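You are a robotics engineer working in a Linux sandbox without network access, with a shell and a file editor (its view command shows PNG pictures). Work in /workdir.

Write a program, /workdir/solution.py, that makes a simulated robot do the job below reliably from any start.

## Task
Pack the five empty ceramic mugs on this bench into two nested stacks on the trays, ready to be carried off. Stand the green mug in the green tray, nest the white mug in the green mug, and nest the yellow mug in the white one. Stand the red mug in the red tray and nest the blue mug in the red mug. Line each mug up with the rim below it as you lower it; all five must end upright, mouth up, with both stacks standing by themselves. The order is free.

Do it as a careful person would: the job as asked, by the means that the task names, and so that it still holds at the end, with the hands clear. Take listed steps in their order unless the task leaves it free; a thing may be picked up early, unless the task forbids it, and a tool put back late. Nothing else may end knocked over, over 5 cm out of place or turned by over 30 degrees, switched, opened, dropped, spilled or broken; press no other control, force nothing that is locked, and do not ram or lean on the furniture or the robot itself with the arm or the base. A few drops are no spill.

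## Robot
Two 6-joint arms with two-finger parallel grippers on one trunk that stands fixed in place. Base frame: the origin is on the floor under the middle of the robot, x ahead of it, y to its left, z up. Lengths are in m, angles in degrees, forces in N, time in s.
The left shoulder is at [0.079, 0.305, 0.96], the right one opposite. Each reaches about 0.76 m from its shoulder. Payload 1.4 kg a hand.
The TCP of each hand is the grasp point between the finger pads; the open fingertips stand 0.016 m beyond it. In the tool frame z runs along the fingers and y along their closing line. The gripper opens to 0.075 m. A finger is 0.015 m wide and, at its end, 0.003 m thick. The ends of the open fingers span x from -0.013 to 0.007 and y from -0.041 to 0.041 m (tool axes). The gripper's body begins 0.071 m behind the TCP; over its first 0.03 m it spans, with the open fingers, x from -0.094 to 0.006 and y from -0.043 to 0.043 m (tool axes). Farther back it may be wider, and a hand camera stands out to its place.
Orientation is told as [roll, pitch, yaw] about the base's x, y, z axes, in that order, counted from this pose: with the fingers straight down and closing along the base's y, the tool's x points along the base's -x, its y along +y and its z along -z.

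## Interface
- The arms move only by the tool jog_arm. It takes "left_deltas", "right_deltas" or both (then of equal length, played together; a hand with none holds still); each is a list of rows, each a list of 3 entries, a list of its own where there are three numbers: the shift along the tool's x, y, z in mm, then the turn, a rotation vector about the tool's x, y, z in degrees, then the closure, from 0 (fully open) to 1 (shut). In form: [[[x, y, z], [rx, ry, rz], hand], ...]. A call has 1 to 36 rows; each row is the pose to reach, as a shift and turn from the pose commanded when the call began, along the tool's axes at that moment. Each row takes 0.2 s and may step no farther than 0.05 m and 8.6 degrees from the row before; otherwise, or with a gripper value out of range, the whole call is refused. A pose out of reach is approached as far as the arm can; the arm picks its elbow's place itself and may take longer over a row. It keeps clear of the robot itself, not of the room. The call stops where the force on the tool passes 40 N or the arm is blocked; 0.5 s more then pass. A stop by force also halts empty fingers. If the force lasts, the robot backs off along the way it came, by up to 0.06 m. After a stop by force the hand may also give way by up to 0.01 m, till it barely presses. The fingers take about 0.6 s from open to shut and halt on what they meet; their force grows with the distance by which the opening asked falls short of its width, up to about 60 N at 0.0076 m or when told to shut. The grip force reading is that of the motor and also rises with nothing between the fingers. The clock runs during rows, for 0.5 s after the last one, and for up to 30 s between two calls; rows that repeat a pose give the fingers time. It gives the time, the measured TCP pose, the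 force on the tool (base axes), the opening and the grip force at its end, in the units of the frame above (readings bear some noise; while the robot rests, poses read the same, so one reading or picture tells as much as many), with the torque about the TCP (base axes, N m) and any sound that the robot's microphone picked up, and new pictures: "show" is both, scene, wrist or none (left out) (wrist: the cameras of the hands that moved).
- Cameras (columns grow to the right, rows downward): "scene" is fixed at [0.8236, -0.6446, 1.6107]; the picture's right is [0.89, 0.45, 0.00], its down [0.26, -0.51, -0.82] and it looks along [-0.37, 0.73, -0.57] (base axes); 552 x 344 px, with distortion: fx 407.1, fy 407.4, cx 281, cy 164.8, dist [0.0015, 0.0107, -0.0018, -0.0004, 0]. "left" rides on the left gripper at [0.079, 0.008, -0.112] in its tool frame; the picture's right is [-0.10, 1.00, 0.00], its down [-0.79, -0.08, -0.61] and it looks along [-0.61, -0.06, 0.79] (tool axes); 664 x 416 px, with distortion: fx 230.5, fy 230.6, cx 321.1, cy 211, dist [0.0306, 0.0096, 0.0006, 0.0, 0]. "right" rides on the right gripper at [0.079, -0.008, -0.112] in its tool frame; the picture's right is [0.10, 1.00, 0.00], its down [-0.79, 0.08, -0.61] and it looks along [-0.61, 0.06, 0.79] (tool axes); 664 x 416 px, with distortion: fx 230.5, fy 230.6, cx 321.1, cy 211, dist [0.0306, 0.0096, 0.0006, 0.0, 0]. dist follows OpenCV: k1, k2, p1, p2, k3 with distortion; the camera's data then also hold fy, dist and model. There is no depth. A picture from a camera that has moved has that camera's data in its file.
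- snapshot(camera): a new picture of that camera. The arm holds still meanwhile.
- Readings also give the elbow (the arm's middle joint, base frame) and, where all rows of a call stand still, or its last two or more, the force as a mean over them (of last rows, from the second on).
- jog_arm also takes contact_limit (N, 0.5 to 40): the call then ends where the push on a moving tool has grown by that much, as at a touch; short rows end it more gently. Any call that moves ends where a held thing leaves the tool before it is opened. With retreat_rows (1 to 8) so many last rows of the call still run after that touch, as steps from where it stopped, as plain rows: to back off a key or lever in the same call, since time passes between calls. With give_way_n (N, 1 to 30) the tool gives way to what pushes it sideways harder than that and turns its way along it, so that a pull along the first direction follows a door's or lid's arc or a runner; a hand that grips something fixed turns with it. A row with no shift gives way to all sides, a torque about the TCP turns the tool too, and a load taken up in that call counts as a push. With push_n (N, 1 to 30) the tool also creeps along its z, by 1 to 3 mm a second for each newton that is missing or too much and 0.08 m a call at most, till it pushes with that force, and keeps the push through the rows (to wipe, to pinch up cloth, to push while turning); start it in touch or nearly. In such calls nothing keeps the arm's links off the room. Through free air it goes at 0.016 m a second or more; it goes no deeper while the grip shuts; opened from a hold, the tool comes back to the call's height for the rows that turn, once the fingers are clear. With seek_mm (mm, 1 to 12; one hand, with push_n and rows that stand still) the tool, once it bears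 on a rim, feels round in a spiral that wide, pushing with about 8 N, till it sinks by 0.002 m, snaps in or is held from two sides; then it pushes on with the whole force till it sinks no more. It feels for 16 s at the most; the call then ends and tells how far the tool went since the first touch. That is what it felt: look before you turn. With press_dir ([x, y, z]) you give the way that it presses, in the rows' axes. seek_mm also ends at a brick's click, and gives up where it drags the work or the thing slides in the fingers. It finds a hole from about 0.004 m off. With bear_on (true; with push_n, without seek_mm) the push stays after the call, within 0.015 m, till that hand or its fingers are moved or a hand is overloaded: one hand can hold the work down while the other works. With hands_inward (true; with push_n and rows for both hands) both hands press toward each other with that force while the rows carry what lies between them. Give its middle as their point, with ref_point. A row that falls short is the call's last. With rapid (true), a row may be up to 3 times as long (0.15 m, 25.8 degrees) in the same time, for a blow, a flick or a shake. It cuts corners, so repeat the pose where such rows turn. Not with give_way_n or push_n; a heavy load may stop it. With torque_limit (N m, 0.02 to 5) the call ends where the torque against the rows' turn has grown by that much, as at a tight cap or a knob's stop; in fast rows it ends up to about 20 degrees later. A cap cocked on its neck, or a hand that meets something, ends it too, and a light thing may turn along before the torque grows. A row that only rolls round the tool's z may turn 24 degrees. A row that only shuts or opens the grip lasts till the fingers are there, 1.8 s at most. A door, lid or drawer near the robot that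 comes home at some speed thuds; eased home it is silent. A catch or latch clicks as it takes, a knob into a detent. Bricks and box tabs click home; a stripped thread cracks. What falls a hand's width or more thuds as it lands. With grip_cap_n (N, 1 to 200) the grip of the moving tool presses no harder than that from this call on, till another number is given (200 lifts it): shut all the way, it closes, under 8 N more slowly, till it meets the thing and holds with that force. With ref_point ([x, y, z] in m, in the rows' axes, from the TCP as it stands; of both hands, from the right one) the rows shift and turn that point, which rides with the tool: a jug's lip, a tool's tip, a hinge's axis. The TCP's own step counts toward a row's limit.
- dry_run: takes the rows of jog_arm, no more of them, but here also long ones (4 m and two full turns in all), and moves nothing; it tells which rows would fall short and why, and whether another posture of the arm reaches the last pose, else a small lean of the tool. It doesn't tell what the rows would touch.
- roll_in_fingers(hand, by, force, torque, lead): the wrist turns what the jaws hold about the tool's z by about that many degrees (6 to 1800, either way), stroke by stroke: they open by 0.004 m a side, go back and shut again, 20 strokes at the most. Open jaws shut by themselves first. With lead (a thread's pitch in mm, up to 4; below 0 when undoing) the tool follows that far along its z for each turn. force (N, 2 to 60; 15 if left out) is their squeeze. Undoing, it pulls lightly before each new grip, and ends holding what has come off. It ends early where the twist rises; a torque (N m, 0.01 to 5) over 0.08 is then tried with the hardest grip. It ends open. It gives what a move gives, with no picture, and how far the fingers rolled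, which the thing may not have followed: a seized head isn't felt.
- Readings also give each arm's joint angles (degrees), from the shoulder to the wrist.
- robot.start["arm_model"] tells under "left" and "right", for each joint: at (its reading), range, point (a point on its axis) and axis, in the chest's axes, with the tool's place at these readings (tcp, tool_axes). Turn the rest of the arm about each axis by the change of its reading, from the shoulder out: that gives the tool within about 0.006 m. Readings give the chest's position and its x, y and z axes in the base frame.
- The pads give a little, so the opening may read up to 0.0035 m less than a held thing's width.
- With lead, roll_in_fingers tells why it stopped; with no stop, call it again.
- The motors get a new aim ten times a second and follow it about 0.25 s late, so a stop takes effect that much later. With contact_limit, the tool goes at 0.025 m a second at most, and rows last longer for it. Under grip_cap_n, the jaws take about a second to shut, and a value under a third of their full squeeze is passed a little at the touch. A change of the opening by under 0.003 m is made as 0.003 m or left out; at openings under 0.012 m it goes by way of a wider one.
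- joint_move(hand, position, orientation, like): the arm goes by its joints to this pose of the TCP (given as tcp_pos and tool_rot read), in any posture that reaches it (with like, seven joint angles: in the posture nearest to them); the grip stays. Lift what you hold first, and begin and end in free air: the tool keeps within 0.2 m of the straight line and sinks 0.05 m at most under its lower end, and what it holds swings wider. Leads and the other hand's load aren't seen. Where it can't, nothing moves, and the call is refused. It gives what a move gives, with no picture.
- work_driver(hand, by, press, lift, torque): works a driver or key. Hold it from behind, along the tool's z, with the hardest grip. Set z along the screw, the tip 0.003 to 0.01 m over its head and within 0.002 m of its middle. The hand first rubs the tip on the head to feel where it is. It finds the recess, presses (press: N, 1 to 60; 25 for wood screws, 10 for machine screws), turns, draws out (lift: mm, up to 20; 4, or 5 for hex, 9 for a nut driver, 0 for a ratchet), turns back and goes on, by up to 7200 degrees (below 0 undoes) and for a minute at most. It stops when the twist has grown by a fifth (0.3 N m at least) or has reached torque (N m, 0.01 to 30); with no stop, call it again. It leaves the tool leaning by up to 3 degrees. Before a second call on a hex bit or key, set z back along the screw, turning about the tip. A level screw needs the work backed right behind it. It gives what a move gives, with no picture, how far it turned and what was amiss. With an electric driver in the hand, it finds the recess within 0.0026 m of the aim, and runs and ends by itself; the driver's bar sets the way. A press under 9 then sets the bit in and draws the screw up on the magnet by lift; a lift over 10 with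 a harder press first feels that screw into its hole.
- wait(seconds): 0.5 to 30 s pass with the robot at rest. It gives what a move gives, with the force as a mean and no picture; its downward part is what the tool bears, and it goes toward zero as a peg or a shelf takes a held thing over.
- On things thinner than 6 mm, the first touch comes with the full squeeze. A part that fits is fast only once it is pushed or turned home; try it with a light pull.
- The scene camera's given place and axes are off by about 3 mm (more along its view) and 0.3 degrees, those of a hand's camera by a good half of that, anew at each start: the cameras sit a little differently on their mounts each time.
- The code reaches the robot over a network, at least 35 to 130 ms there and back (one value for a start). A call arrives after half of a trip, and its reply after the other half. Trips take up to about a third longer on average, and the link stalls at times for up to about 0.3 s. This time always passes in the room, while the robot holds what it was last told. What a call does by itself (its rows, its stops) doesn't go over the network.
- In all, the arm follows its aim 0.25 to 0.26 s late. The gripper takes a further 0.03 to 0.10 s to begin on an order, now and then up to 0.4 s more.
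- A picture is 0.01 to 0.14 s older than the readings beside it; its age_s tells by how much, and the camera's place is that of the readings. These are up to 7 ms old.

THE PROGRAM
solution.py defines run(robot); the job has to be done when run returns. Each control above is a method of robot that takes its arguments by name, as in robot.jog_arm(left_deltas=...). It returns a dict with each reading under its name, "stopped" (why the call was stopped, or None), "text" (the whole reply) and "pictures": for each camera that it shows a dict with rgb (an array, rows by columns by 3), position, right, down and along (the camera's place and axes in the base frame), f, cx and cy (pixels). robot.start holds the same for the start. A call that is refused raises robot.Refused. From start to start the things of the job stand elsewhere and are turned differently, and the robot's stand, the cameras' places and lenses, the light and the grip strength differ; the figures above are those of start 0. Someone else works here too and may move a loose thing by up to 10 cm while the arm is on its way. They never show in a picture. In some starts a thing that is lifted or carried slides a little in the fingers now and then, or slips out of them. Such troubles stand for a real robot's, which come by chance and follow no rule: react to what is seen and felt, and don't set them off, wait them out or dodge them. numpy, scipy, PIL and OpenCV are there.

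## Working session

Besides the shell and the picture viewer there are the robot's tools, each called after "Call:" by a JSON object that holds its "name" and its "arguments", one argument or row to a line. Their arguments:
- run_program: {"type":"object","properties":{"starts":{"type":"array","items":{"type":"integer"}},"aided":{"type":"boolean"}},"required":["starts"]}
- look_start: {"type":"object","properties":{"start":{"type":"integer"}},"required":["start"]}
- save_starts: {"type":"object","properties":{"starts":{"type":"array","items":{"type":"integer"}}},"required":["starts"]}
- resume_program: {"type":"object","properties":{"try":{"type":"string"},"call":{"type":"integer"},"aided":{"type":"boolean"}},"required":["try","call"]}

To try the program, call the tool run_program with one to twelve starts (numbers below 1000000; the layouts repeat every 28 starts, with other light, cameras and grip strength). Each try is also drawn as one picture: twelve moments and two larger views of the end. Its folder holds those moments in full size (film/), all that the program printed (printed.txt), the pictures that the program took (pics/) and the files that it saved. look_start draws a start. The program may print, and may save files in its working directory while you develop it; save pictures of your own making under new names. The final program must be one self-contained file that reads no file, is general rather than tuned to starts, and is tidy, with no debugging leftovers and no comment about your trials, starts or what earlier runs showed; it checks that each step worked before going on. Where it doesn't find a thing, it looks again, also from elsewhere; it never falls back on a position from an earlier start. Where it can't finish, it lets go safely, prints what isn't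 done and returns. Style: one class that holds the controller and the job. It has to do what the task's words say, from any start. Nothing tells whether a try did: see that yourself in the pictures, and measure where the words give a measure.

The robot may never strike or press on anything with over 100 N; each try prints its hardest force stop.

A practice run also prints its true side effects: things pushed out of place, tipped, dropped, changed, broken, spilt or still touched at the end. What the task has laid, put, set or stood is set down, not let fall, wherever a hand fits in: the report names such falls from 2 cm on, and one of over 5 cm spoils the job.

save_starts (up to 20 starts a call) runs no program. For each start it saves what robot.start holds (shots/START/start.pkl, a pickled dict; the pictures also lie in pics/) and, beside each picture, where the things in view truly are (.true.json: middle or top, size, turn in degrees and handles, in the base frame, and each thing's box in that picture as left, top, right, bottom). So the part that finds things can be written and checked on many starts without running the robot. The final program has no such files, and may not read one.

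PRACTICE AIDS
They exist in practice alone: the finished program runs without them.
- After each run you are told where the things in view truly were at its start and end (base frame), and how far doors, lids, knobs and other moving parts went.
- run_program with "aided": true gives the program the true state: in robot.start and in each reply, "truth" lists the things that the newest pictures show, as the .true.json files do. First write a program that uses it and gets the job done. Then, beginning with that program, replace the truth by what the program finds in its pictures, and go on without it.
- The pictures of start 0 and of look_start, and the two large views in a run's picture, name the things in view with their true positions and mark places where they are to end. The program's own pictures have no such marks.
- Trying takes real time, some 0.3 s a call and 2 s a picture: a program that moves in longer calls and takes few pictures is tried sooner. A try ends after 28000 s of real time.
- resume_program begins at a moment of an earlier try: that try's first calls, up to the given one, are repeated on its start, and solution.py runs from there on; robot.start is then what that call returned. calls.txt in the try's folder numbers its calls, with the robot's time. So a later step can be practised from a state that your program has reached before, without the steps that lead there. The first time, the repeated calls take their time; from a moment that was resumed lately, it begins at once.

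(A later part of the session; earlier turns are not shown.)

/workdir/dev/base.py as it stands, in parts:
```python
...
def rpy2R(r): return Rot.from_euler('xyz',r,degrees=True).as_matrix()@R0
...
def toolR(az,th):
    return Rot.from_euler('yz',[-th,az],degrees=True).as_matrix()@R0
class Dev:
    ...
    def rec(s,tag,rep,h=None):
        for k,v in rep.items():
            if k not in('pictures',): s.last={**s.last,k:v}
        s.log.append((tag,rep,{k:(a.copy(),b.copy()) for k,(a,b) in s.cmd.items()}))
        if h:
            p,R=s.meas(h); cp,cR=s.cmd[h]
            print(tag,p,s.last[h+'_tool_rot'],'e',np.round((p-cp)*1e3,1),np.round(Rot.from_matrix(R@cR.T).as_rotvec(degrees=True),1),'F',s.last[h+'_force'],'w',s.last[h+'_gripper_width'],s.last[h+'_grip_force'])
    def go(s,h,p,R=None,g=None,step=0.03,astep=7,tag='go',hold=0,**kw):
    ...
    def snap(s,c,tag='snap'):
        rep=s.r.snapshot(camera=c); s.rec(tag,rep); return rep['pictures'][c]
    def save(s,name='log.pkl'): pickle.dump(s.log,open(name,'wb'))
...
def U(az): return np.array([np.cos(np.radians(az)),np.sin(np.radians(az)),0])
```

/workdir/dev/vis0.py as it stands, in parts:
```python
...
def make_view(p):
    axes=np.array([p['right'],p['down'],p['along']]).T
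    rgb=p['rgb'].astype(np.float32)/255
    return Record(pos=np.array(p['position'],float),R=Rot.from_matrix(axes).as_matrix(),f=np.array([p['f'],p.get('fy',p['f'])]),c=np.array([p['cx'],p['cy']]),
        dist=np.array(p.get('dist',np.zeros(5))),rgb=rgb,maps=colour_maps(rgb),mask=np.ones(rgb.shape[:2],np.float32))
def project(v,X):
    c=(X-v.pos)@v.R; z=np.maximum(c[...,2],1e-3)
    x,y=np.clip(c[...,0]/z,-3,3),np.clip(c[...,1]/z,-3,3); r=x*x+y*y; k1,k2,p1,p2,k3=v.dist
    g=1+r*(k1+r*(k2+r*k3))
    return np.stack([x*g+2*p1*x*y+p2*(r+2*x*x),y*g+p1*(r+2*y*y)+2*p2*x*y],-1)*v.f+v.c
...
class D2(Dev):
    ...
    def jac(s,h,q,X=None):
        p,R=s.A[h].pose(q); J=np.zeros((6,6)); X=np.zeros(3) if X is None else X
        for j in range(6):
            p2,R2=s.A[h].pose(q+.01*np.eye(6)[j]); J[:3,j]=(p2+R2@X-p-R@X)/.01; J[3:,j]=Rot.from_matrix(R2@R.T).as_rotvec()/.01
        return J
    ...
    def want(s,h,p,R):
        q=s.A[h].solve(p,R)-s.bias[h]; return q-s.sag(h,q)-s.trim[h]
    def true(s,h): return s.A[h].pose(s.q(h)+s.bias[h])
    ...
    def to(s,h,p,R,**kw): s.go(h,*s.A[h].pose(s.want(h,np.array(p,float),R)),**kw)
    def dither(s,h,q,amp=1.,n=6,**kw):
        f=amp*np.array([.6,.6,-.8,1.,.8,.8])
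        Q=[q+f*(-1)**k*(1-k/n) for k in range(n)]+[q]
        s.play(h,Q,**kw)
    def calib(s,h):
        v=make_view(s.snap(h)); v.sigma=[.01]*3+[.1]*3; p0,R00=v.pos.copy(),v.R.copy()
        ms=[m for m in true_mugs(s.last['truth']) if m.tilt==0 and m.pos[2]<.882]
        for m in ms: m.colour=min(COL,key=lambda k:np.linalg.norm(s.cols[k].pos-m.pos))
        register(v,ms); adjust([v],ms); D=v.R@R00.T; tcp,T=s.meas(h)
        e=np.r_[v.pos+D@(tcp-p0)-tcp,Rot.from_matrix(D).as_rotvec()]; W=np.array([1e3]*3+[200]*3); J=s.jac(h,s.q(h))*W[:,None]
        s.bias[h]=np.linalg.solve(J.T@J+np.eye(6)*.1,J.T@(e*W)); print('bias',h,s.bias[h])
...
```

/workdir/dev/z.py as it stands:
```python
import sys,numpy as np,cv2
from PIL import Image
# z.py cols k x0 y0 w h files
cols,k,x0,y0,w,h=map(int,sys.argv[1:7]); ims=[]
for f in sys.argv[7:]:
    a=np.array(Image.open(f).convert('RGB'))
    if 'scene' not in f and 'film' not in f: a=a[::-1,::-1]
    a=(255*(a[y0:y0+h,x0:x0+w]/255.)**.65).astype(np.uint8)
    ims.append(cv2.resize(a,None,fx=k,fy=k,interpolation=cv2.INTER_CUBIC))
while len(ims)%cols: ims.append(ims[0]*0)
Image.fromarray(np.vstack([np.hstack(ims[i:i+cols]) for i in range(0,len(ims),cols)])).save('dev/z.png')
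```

View /workdir/dev/s.png

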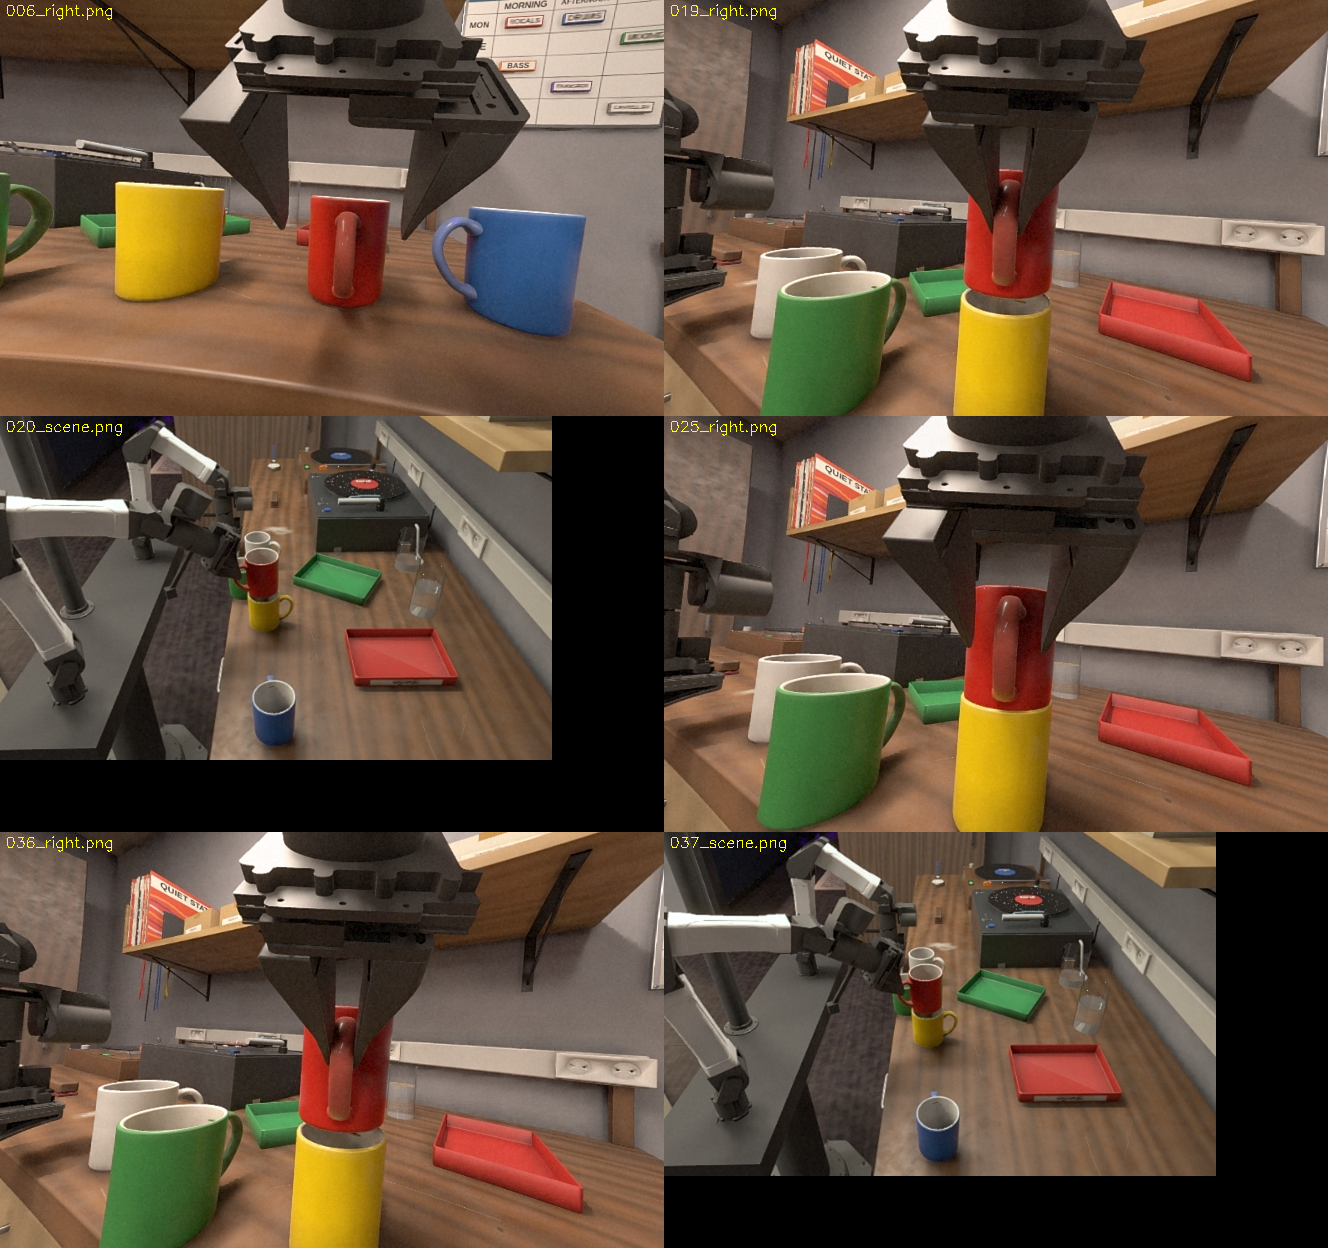

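```bash
cd /workdir; cat > dev/lay.py <<'E'
import json,glob,pickle,numpy as np,cv2
def layout(i):
    things={}
    order=[]
    for cam in('scene','left','right'):
        T=json.load(open(f'/workdir/shots/{i}/pics/000_{cam}.true.json'))['things']
        for t in T:
            key=(t['name'],tuple(t.get('centre',t.get('top'))))
            if key not in things: things[key]=t
    L=list(things.values()); out={}
    ms=sorted([t for t in L if t['name']=='mug'],key=lambda t:-t['centre'][1]+.019*np.sin(np.radians(t['yaw'])))
    out['mugs']=[]
    for t in ms:
        a=np.radians(t['yaw']); c=np.array(t['centre'])-.019*np.array([np.cos(a),np.sin(a),0]); c[2]=.88; out['mugs'].append((c,t['yaw']))
    for t in L:
        if 'tray' in t['name'] and 'top' in t: out['green' if 'passed' in t['name'] else 'red']=(np.array(t['top']),t['yaw'])
        if 'tray' in t['name'] and 'centre' in t: out.setdefault('green' if 'passed' in t['name'] else 'red',(np.array(t['centre'])-[0,0,.012],t['yaw']))
        if 'black drawer' in t['name']: out['drawer']=np.array(t['centre'])
        if 'beige drawer' in t['name']: out['drawer']=np.array(t['centre'])-[0,.58,0]
        if 'pump' in t['name']: out['pump']=np.array(t['centre'])
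    return out
if __name__=='__main__':
    tiles=[]
    for i in range(28):
        L=layout(i); S=pickle.load(open(f'shots/{i}/start.pkl','rb')); im=np.full((300,400,3),255,np.uint8)
        def px(p): return (int(200-p[1]*270),int(300-p[0]*270))
        d=L['drawer']; cv2.line(im,px([d[0]-.155,1]),px([d[0]-.155,-1]),(120,80,40),1)
        cv2.rectangle(im,px(d[:2]+[.07,.47]),px(d[:2]+[.45,.9]),(60,60,60),-1)
        for (c,y),col in zip(L['mugs'],[(150,150,150),(0,160,0),(220,200,0),(220,0,0),(0,0,220)]):
            cv2.circle(im,px(c),10,col,-1); cv2.line(im,px(c),px(c[:2]+.076*np.array([np.cos(np.radians(y)),np.sin(np.radians(y))])),col,3)
        for k,col in(('green',(0,160,0)),('red',(220,0,0))):
            c,y=L[k]; a=np.radians(y); u=np.array([np.cos(a),np.sin(a)]); v=np.array([-u[1],u[0]])
            cv2.polylines(im,[np.array([px(c[:2]+u*s*.11+v*t*.08) for s,t in((1,1),(1,-1),(-1,-1),(-1,1))])],True,col,2)
        for s in(1,-1): cv2.circle(im,px([.06,.3*s]),6,(0,0,0),-1)
        p=S['pictures']['scene']; cv2.circle(im,px(np.clip(p['position'],-.7,1.08)),6,(255,0,255),-1)
        for h in('left','right'): cv2.circle(im,px(S[h+'_tcp_pos']),4,(0,0,0),1)
        cv2.putText(im,str(i),(5,20),0,.7,(0,0,0),2); cv2.rectangle(im,(0,0),(399,299),(0,0,0),1); tiles.append(im)
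        print(i,len(L['mugs']),d[:2],np.round(L['pump']-d,3) if 'pump' in L else None,np.round(p['position'],2),round(p['f']))
    from PIL import Image
    Image.fromarray(np.vstack([np.hstack(tiles[j:j+5]+[tiles[0]*0]*(5-len(tiles[j:j+5]))) for j in range(0,28,5)])).save('dev/s.png')
E
python3 dev/lay.py; python3 dev/z.py 2 4 60 20 230 220 runs/013_start4/pics/020_scene.png runs/013_start4/pics/000_scene.png
```

```text
0 5 [0.555 0.025] None [ 0.82 -0.64  1.61] 407
1 5 [ 0.555 -0.175] None [0.65 0.7  1.86] 317
2 5 [ 0.655 -0.175] [0.127 0.5   0.257] [0.58 0.55 1.79] 361
3 5 [0.505 0.075] [0.127 0.5   0.257] [ 0.39 -0.72  1.55] 401
4 5 [ 0.555 -0.175] [0.127 0.5   0.257] [ 0.51 -0.9   1.55] 399
5 5 [ 0.555 -0.175] [0.127 0.5   0.257] [ 0.61 -0.62  1.72] 310
6 5 [ 0.505 -0.025] None [0.39 0.57 1.79] 348
7 5 [ 0.555 -0.125] [0.127 0.5   0.257] [0.08 0.81 1.93] 477
8 5 [ 0.555 -0.175] [0.127 0.5   0.257] [0.54 0.68 1.81] 308
9 5 [ 0.505 -0.025] [0.127 0.5   0.257] [-0.02  0.5   1.79] 395
10 5 [ 0.555 -0.175] [0.127 0.5   0.257] [ 0.32 -0.73  1.63] 335
11 5 [ 0.555 -0.275] [0.127 0.5   0.257] [0.28 0.55 1.76] 348
12 5 [ 0.655 -0.075] [0.127 0.5   0.257] [0.86 0.87 1.59] 337
13 5 [ 0.505 -0.025] [0.127 0.5   0.257] [0.1  0.7  2.15] 460
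14 5 [ 0.555 -0.275] [0.127 0.5   0.257] [0.6  0.58 1.79] 307
15 5 [0.505 0.075] [0.127 0.5   0.257] [ 0.38 -0.65  2.15] 466
16 5 [ 0.505 -0.125] [0.127 0.5   0.257] [0.26 0.52 1.83] 383
17 5 [0.555 0.025] None [ 0.22 -0.46  1.86] 360
18 5 [ 0.555 -0.175] [0.127 0.5   0.257] [ 0.75 -0.61  1.71] 364
19 5 [0.555 0.025] None [ 0.51 -0.76  2.06] 428
20 5 [ 0.555 -0.275] [0.127 0.5   0.257] [ 0.76 -0.64  1.79] 332
21 5 [ 0.505 -0.125] [0.127 0.5   0.257] [0.14 0.49 1.85] 394
22 5 [ 0.555 -0.075] [0.127 0.5   0.257] [0.44 0.94 1.71] 333
23 5 [ 0.555 -0.075] [0.127 0.5   0.257] [ 0.48 -0.62  1.82] 347
24 5 [ 0.555 -0.175] [0.127 0.5   0.257] [ 0.75 -0.91  1.89] 476
25 5 [ 0.505 -0.225] [0.127 0.5   0.257] [ 0.49 -1.04  1.81] 458
26 5 [ 0.555 -0.075] [0.127 0.5   0.257] [0.5  0.97 1.83] 477
27 5 [0.555 0.025] None [0.5 0.7 1.8] 314
```

View /workdir/dev/s.png

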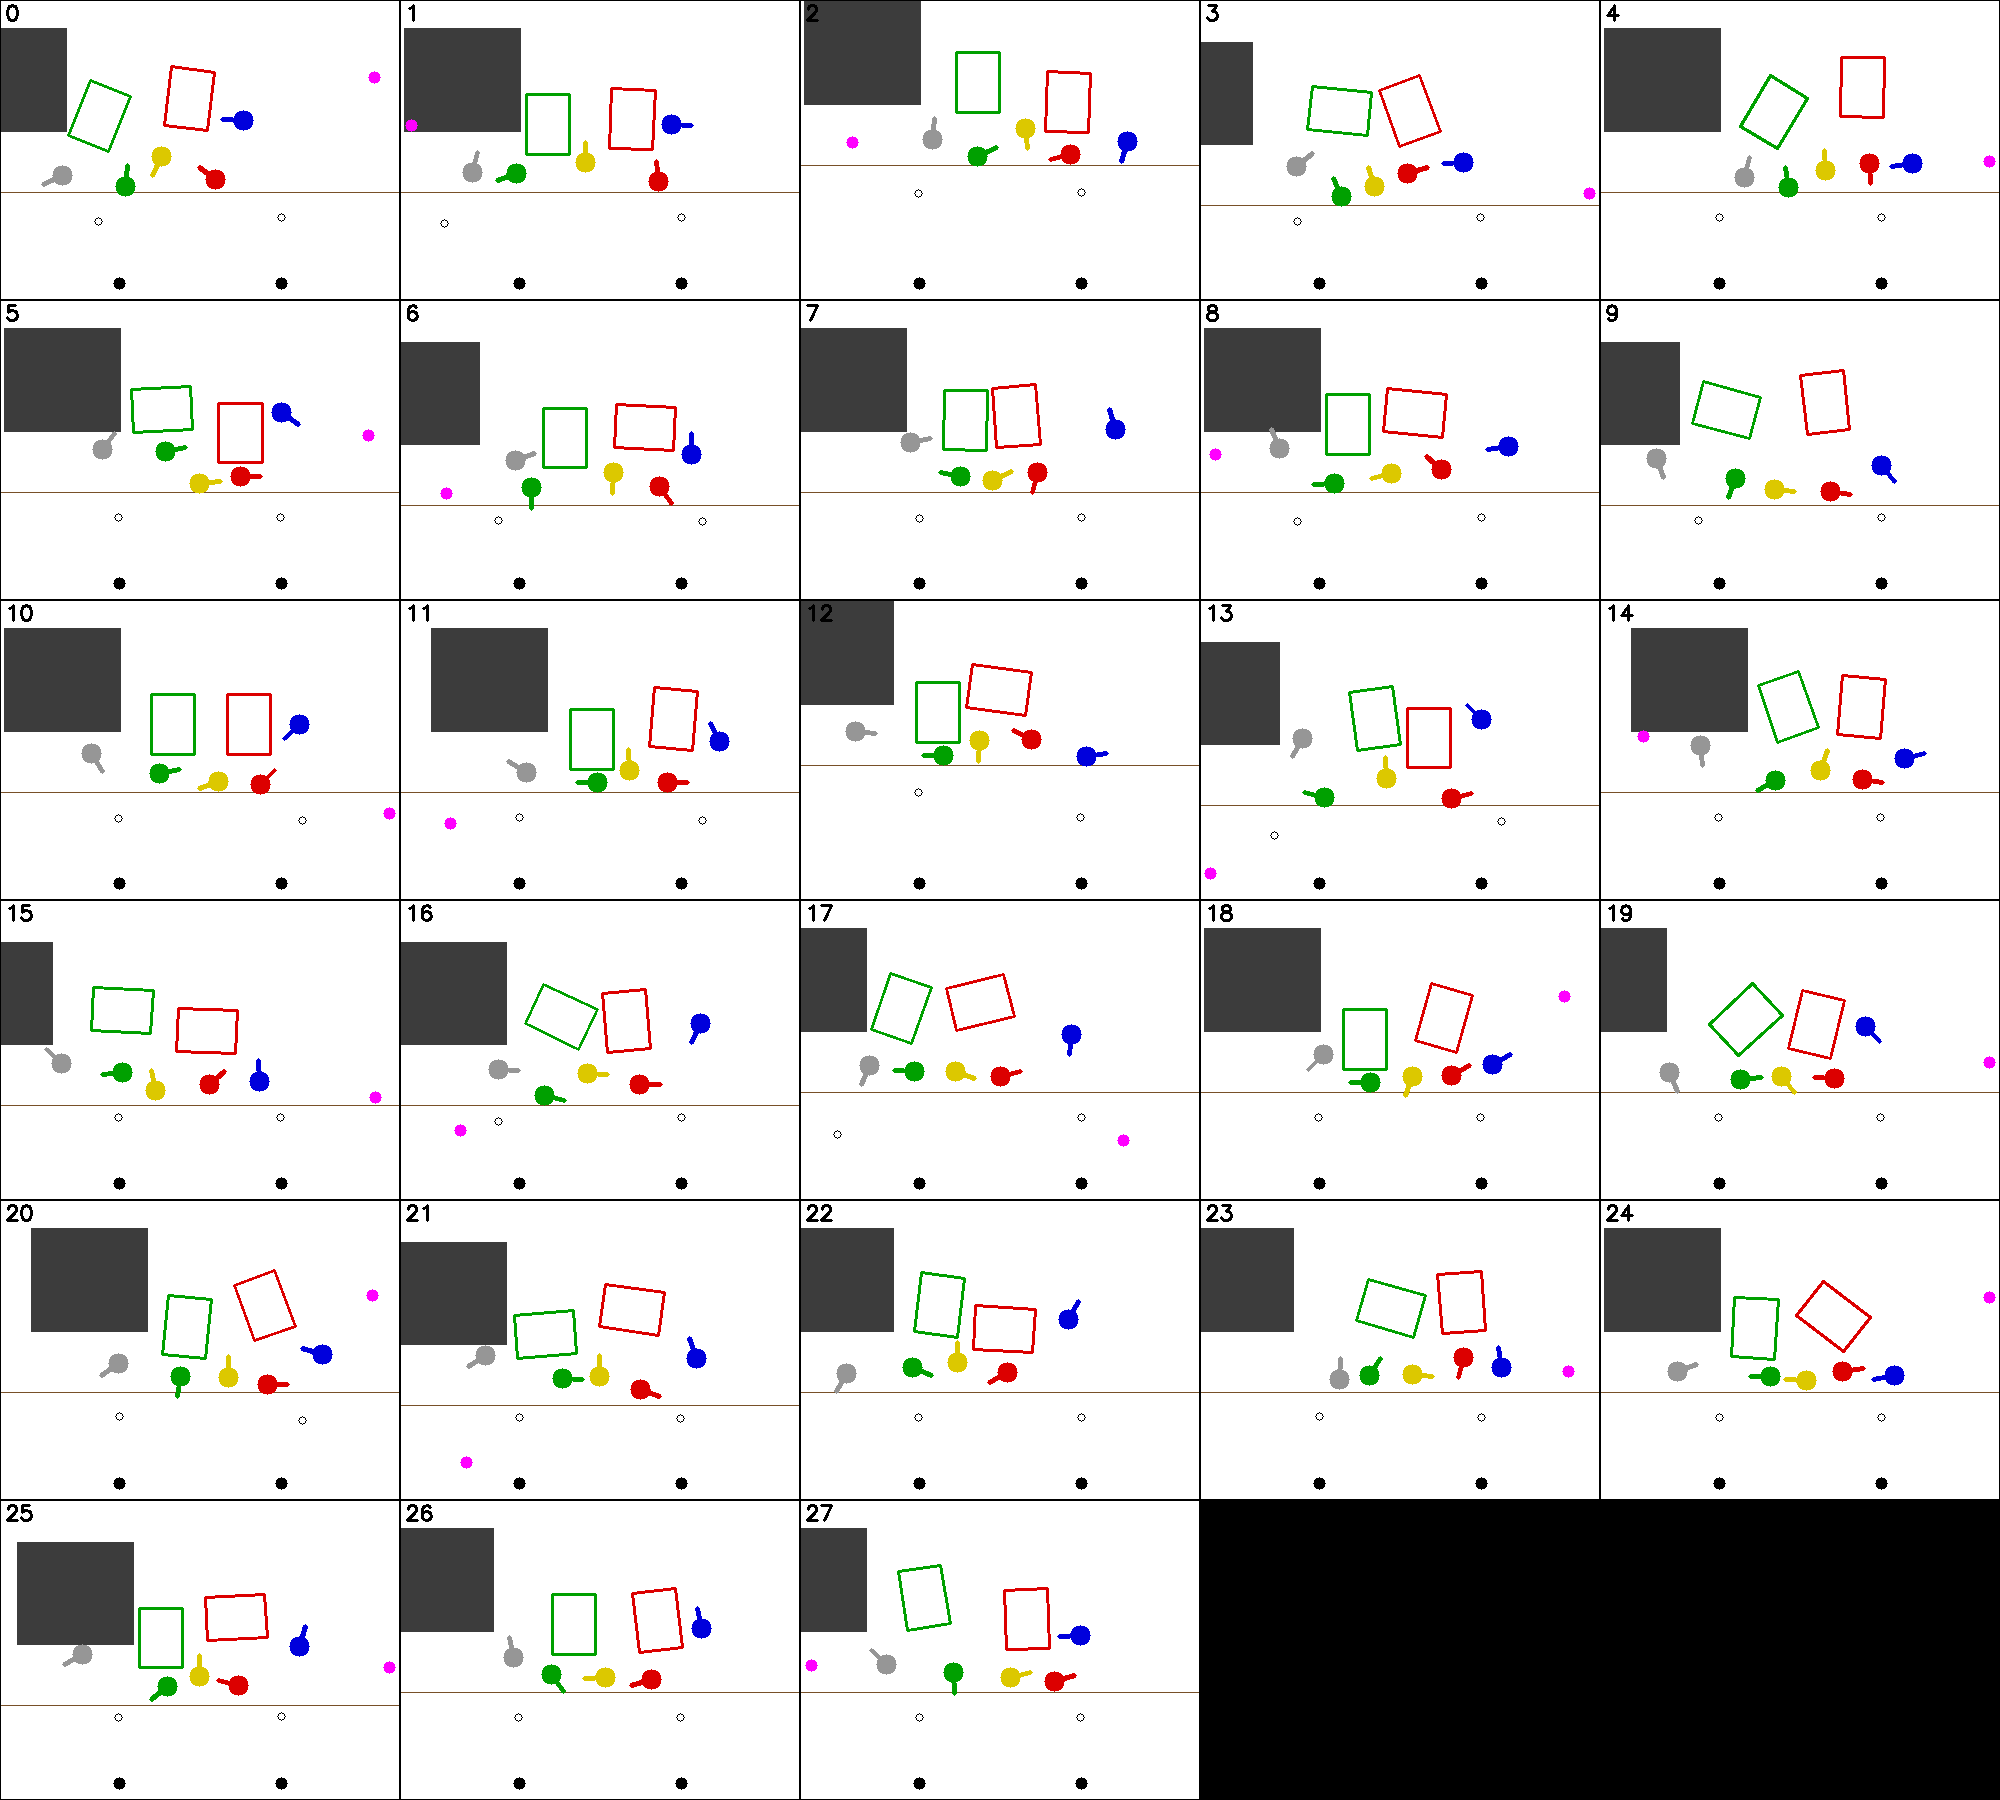

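View /workdir/dev/z.png

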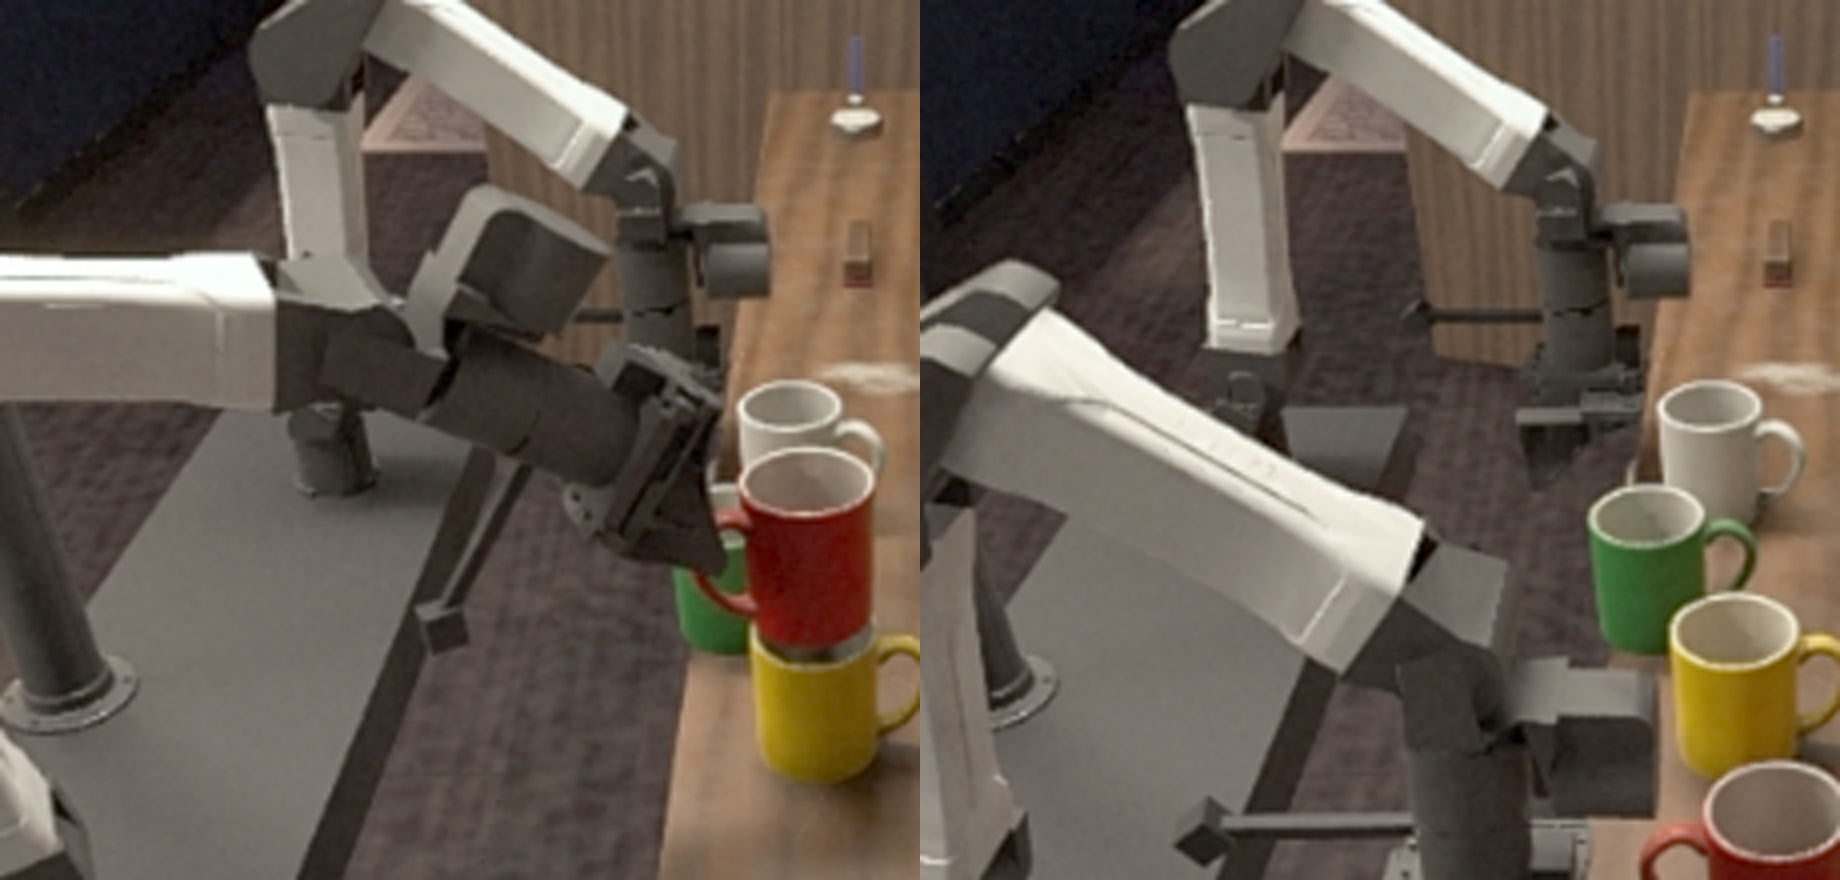

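```bash
cd /workdir; cat > dev/t.py <<'E'
import numpy as np,cv2
from PIL import Image
ims=[]
for f in('006','025','019'):
    a=np.array(Image.open(f'runs/013_start4/pics/{f}_right.png').convert('RGB'))[::-1,::-1]
    a=(255*(a[0:260,160:560]/255.)**.5).astype(np.uint8); a=cv2.resize(a,None,fx=3,fy=3,interpolation=cv2.INTER_CUBIC)
    for x in range(160,560,20): cv2.line(a,((x-160)*3+1,0),((x-160)*3+1,8),(255,255,0),1); cv2.putText(a,str(x),((x-160)*3-10,20),0,.35,(255,255,0))
    for y in range(20,260,20): cv2.line(a,(0,y*3+1),(8,y*3+1),(255,255,0),1); cv2.putText(a,str(y),(10,y*3+4),0,.35,(255,255,0))
    ims.append(a)
Image.fromarray(np.vstack(ims[::2])).save('dev/z.png')
E
python3 dev/t.py; cat runs/013_start4/pics/006_right.json
```

```text
{"position": [0.2735, -0.2762, 0.9835], "right": [-0.1148, 0.9898, -0.0845], "down": [-0.0068, 0.0843, 0.9964], "along": [0.9934, 0.115, -0.0029], "f": 230.5, "cx": 321.1, "cy": 211.0, "fy": 230.6, "dist": [0.0306, 0.0096, 0.0006, 0.0, 0], "model": "radial", "age_s": 0.038}
```

View /workdir/dev/z.png

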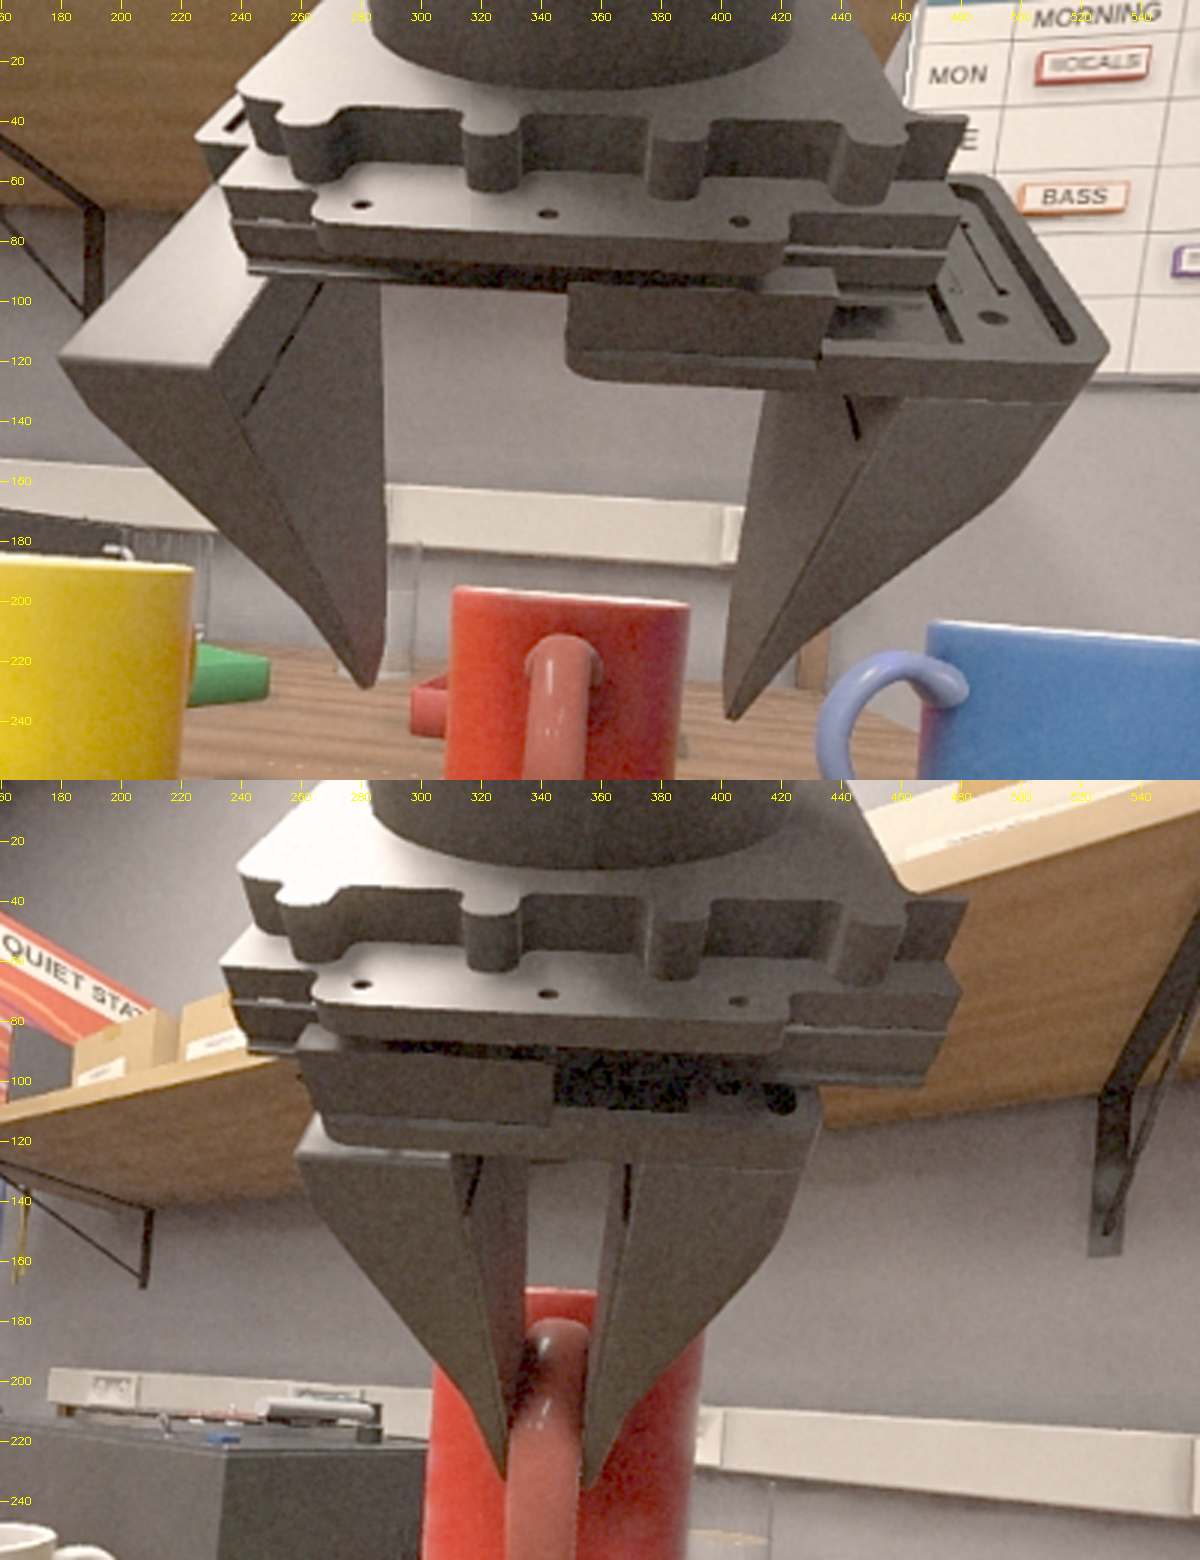

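```bash
cd /workdir; cat > dev/t.py <<'E'
exec(open('dev/base.py').read()); exec(open('dev/kin.py').read()); exec(open('dev/vis0.py').read())
from scipy.optimize import least_squares
L=pickle.load(open('runs/013_start4/log.pkl','rb'))
r=[r for t,r,c in L if t=='snap'][1]; i=[k for k,(t,r,c) in enumerate(L) if t=='snap'][1]
v=make_view(r['pictures']['right']); p,R=np.array(L[i-1][1]['right_tcp_pos']),rpy2R(L[i-1][1]['right_tool_rot'])
print((v.pos-p)@R, R.T@v.R, r.keys())
for name,sg,a,b in(('Lbase out',1,(179,119),(259,124)),('Lbase in',1,(230,122),(310,125)),('Lkink',1,(261,202),(315,206)),('Ltip',1,(282,228),(328,232)),('Rbase',-1,(516,134),(428,129)),('Rkink',-1,(431,210),(371,210)),('Rtip',-1,(404,239),(356,235)),('Rplate',-1,(529,116),(433,110)),('Rplate2',-1,(349,118),(266,114)),('Ltipfar',1,(288,214),(330,218))):
    def f(x): return np.r_[project(v,p+R@x)-([663,415]-np.array(a)),project(v,p+R@(x-[0,sg*.0305,0]))-([663,415]-np.array(b))]
    s=least_squares(f,[0,sg*.04,-.02]); print(name,np.round(s.x*1e3,1),np.round(s.fun,1))
E
python3 dev/t.py
```

```text
[ 0.0797 -0.0084 -0.1122] [[ 0.0957 -0.7877 -0.6085]
 [ 0.9954  0.0771  0.0568]
 [ 0.0022 -0.6112  0.7915]] dict_keys(['stopped', 'text', 'taken', 'truth', 'pictures'])
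Lbase out [  6.1  60.3 -61.3] [-0.   0.4  0.  -0.4]
Lbase in [  5.3  41.1 -61.4] [-0.1  1.2  0.1 -1.2]
Lkink [  4.3  44.1 -10.3] [-0.   0.1  0.  -0.1]
Ltip [ 3.5 38.2 17.9] [ 0.  -0.1 -0.   0.1]
Rbase [  2.6 -63.6 -61. ] [-0.   0.6  0.  -0.6]
Rkink [  6.3 -47.5 -15.5] [ 0.2 -2.3 -0.2  2.3]
Rtip [  4.1 -41.1  17.6] [ 0.  -0.1 -0.   0.1]
Rplate [  3.3 -63.  -68.5] [-0.   1.3  0.1 -1.4]
Rplate2 [  4.4  -3.8 -64.9] [ 0.  -0.5 -0.   0.5]
Ltipfar [-11.9  39.1  24. ] [ 0.  -0.3 -0.   0.3]
```

```bash
cd /workdir; cat > dev/e10.py <<'E'
def T(d,p):
    t=min((t for t in d.last['truth'] if t['name']=='mug'),key=lambda t:np.linalg.norm(np.array(t['centre'])-p))
    a=np.radians(t['yaw']); hd=np.array(t['handles'][0])-t['centre']; pitch=np.degrees(np.arctan2(hd[2],np.hypot(*hd[:2])))-8.6
    return Record(c=np.array(t['centre'])-.019*np.array([np.cos(a),np.sin(a),0]),yaw=t['yaw'],tilt=t['tilt'],z=t['foot_top_z'],pitch=round(pitch,1))
def sag(s,h,q):
    return -s.load[h]*np.degrees(s.jac(h,q,s.com)[2])*np.array([1.5,1.5,3.4,12,12,12])
D2.sag=sag
def run(robot):
    d=D2(robot); rec=d.rec; d.rec=lambda tag,rep,h=None: rec(tag,rep,None); h='right'; d.com=np.zeros(3)
    try:
        m=T(d,[.488,-.259,.927]); az=0
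        d.go(h,d.cmd[h][0]+[0,0,.10]); p=m.c-.12*U(az); p[2]=1.03
        d.go(h,p,toolR(az,40)); d.calib(h)
        p=m.c-.03*U(az); p[2]=1.03
        d.to(h,p,toolR(az,35)); d.calib(h)
        for k,(th,dep,back,side) in enumerate(((20,.005,0,1),(35,.005,0,1),(35,0,0,-1),(35,.012,0,1),(45,.005,0,-1),(45,.0,0,1),(55,.002,0,1),(55,.007,0,-1),(45,.005,-.005,1),(45,.005,.005,1),(60,0.002,-.004,1))):
            m=T(d,m.c); R=toolR(az,th); g=m.c+.0375*side*U(az+90)-back*U(az); g[2]=.975-dep
            if m.tilt>6: print('tilted'); break
            d.com=R.T@(m.c-g)
            d.to(h,[*g[:2],1.015],R,g=.55); d.to(h,g,R,step=.015); d.dither(h,d.want(h,g,R),.6); a=T(d,m.c); d.go(h,d.cmd[h][0],g=1,hold=3)
            def s(n): return '%s y%d t%d p%.0f'%(np.round((n.c-m.c)*1e3),n.yaw-m.yaw,n.tilt,n.pitch)
            out='th%d d%d b%d s%d: in %s | shut %s w%.1f'%(th,dep*1e3,back*1e3,side,s(a),s(T(d,m.c)),d.last[h+'_gripper_width']*1e3)
            d.load[h]=1.15; d.to(h,g+[0,0,.02],R,step=.012); out+=' | up '+s(T(d,m.c))
            d.snap(h)
            d.dither(h,d.want(h,g+[0,0,.02],R),1.2,8); out+=' | wig '+s(T(d,m.c))
            d.to(h,g,R,step=.008); d.load[h]=0; d.to(h,g,R,step=.008); out+=' | down '+s(T(d,m.c))
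            d.go(h,d.cmd[h][0],g=.55,hold=3); d.to(h,[*g[:2],1.015],R); print(out,'| off',s(T(d,m.c)))
    finally:
        d.save()
E
cat dev/base.py dev/kin.py dev/vis0.py dev/e10.py > solution.py
```

```text
(no output)
```

Call:
{"name": "run_program", "arguments": {
  "starts": [4],
  "aided": true
}}

```text
start 4: the program ran to its end; ended at 173 s after 126 calls; force stops 0; side effects: none; picture: runs/014_start4/film.png
truly, at the start (base frame, m): mug middle [0.435, 0.046, 0.927], turned 7.0 degrees; passed tray top [0.695, 0.096, 0.883], turned 149.0 degrees; mug middle [0.472, 0.202, 0.927], turned -14.0 degrees; mug middle [0.498, -0.092, 0.927], turned 3.0 degrees; mug middle [0.488, -0.259, 0.927], turned -177.0 degrees; repair tray top [0.788, -0.232, 0.883], turned -1.0 degrees; mug middle [0.503, -0.396, 0.927], turned 97.0 degrees; record bench beige drawer middle [0.555, 0.405, 0.757], slid to 0.0 (shut 0.0, open 0.34); record bench black drawer middle [0.555, -0.175, 0.757], slid to 0.0 (shut 0.0, open 0.34); record cleaner pump button middle [0.682, 0.325, 1.014], slid to -0.0 (shut 0.0, open 0.003); passed tray middle [0.695, 0.096, 0.895], turned 149.0 degrees
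truly, at the end (base frame, m): mug middle [0.435, 0.046, 0.927], turned 7.0 degrees; passed tray top [0.695, 0.096, 0.883], turned 149.0 degrees; mug middle [0.472, 0.202, 0.927], turned -14.0 degrees; mug middle [0.498, -0.092, 0.927], turned 3.0 degrees; mug middle [0.634, -0.264, 0.927], turned -104.0 degrees; repair tray top [0.788, -0.232, 0.883], turned -1.0 degrees; mug middle [0.503, -0.396, 0.927], turned 97.0 degrees; repair tray middle [0.788, -0.232, 0.895], turned -1.0 degrees; record bench black drawer middle [0.555, -0.175, 0.757], slid to 0.0 (shut 0.0, open 0.34); record bench beige drawer middle [0.555, 0.405, 0.757], slid to 0.0 (shut 0.0, open 0.34); passed tray middle [0.695, 0.096, 0.895], turned 149.0 degrees; distilled water beaker middle [0.907, -0.047, 0.945], turned 0.0 degrees; record cleaner pump button middle [0.682, 0.325, 1.014], slid to -0.0 (shut 0.0, open 0.003)
truly, parts that move: record bench beige drawer slides from 0 (shut) to 340 (open) mm: 0 at the start, 0 to 0 on the way, 0 at the end; record bench black drawer slides from 0 (shut) to 340 (open) mm: 0 at the start, 0 to 0 on the way, 0 at the end; record cleaner pump button slides from 0 (shut) to 3 (open) mm: -0 at the start, -0 to -0 on the way, -0 at the end; record cleaner vacuum switch turns from 0 (shut) to 50 (open) degrees: -0 at the start, -0 to -0 on the way, -0 at the end
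bias right [-0.3575  2.4645 -1.8256  2.5692 -0.2481  0.6693]
bias right [0.2223 0.6845 0.1889 0.9621 0.2865 1.0361]
th20 d5 b0 s1: in [0. 0. 0.] y0 t0 p-0 | shut [ 7. -3.  2.] y12 t2 p2 w6.1 | up [ 8. -2. 24.] y13 t1 p1 | wig [ 9. -1. 30.] y13 t1 p1 | down [9. 0. 2.] y13 t2 p2 | off [ 7. -1.  0.] y11 t0 p0
th35 d5 b0 s1: in [0. 0. 0.] y0 t0 p0 | shut [ 9. -2.  1.] y10 t2 p-1 w5.5 | up [10. -1. 22.] y10 t2 p-1 | wig [11.  0. 22.] y10 t2 p-1 | down [6. 0. 1.] y10 t2 p-1 | off [ 8. -1.  0.] y10 t0 p-0
th35 d0 b0 s-1: in [0. 0. 0.] y0 t0 p-0 | shut [11.  1.  1.] y-13 t3 p-2 w6.1 | up [11. -1. 21.] y-13 t3 p-2 | wig [12. -2. 22.] y-13 t3 p-3 | down [ 8. -2.  1.] y-13 t2 p-2 | off [10. -3.  0.] y-13 t0 p-0
th35 d12 b0 s1: in [0. 0. 0.] y0 t0 p-0 | shut [ 8. -2.  2.] y10 t4 p-2 w5.9 | up [12. -1. 24.] y10 t4 p-3 | wig [10.  0. 19.] y10 t4 p-2 | down [11.  0.  2.] y10 t4 p-3 | off [14. -1.  0.] y11 t0 p-0
th45 d5 b0 s-1: in [0. 0. 0.] y0 t0 p-0 | shut [8. 2. 1.] y-11 t1 p-1 w6.3 | up [ 7.  1. 14.] y-11 t0 p-0 | wig [10. -1. 20.] y-11 t1 p-0 | down [ 6. -1.  1.] y-11 t1 p-1 | off [ 7. -2.  0.] y-11 t0 p-0
th45 d0 b0 s1: in [0. 0. 0.] y0 t0 p-0 | shut [14. -4.  2.] y16 t4 p-1 w4.2 | up [14.  0. 16.] y16 t3 p-3 | wig [14.  2. 16.] y16 t3 p-2 | down [16.  3.  1.] y16 t3 p-3 | off [19.  4.  0.] y16 t0 p-0
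th55 d2 b0 s1: in [0. 0. 0.] y0 t0 p-0 | shut [11. -4.  2.] y14 t2 p-0 w5.9 | up [10. -2. 10.] y14 t1 p-0 | wig [12.  2. 14.] y15 t1 p-1 | down [11.  3.  1.] y15 t2 p-1 | off [13.  3.  0.] y15 t0 p-0
th55 d7 b0 s-1: in [0. 0. 0.] y0 t0 p-0 | shut [8. 1. 1.] y-13 t2 p-1 w6.7 | up [ 7.  0. 12.] y-13 t1 p-0 | wig [ 9. -2. 15.] y-14 t1 p-1 | down [ 9. -2.  1.] y-14 t1 p-1 | off [ 9. -2.  0.] y-14 t0 p-0
!! stopped in row 4 (right hand): the held thing left the tool; the commanded pose is now the measured one []
th45 d5 b-5 s1: in [0. 0. 0.] y0 t0 p-0 | shut [14. -2.  2.] y19 t2 p-1 w6.3 | up [11.  3.  0.] y15 t0 p-0 | wig [11.  3.  0.] y15 t0 p-0 | down [11.  3.  0.] y15 t0 p-0 | off [11.  3.  0.] y15 t0 p-0
th45 d5 b5 s1: in [0. 0. 0.] y0 t0 p-0 | shut [ 3. -0.  1.] y3 t1 p-0 w6.3 | up [ 0. -0. 14.] y3 t0 p-0 | wig [ 0.  2. 15.] y3 t0 p-0 | down [1. 2. 1.] y3 t0 p-0 | off [1. 2. 0.] y3 t0 p-0
th60 d2 b-4 s1: in [0. 0. 0.] y0 t0 p-0 | shut [20. -6.  2.] y24 t3 p1 w4.8 | up [17. -2.  1.] y26 t3 p-3 | wig [19.  6.  2.] y28 t7 p-8 | down [26.  7.  2.] y29 t7 p-5 | off [31. 11.  0.] y30 t0 p-0
```

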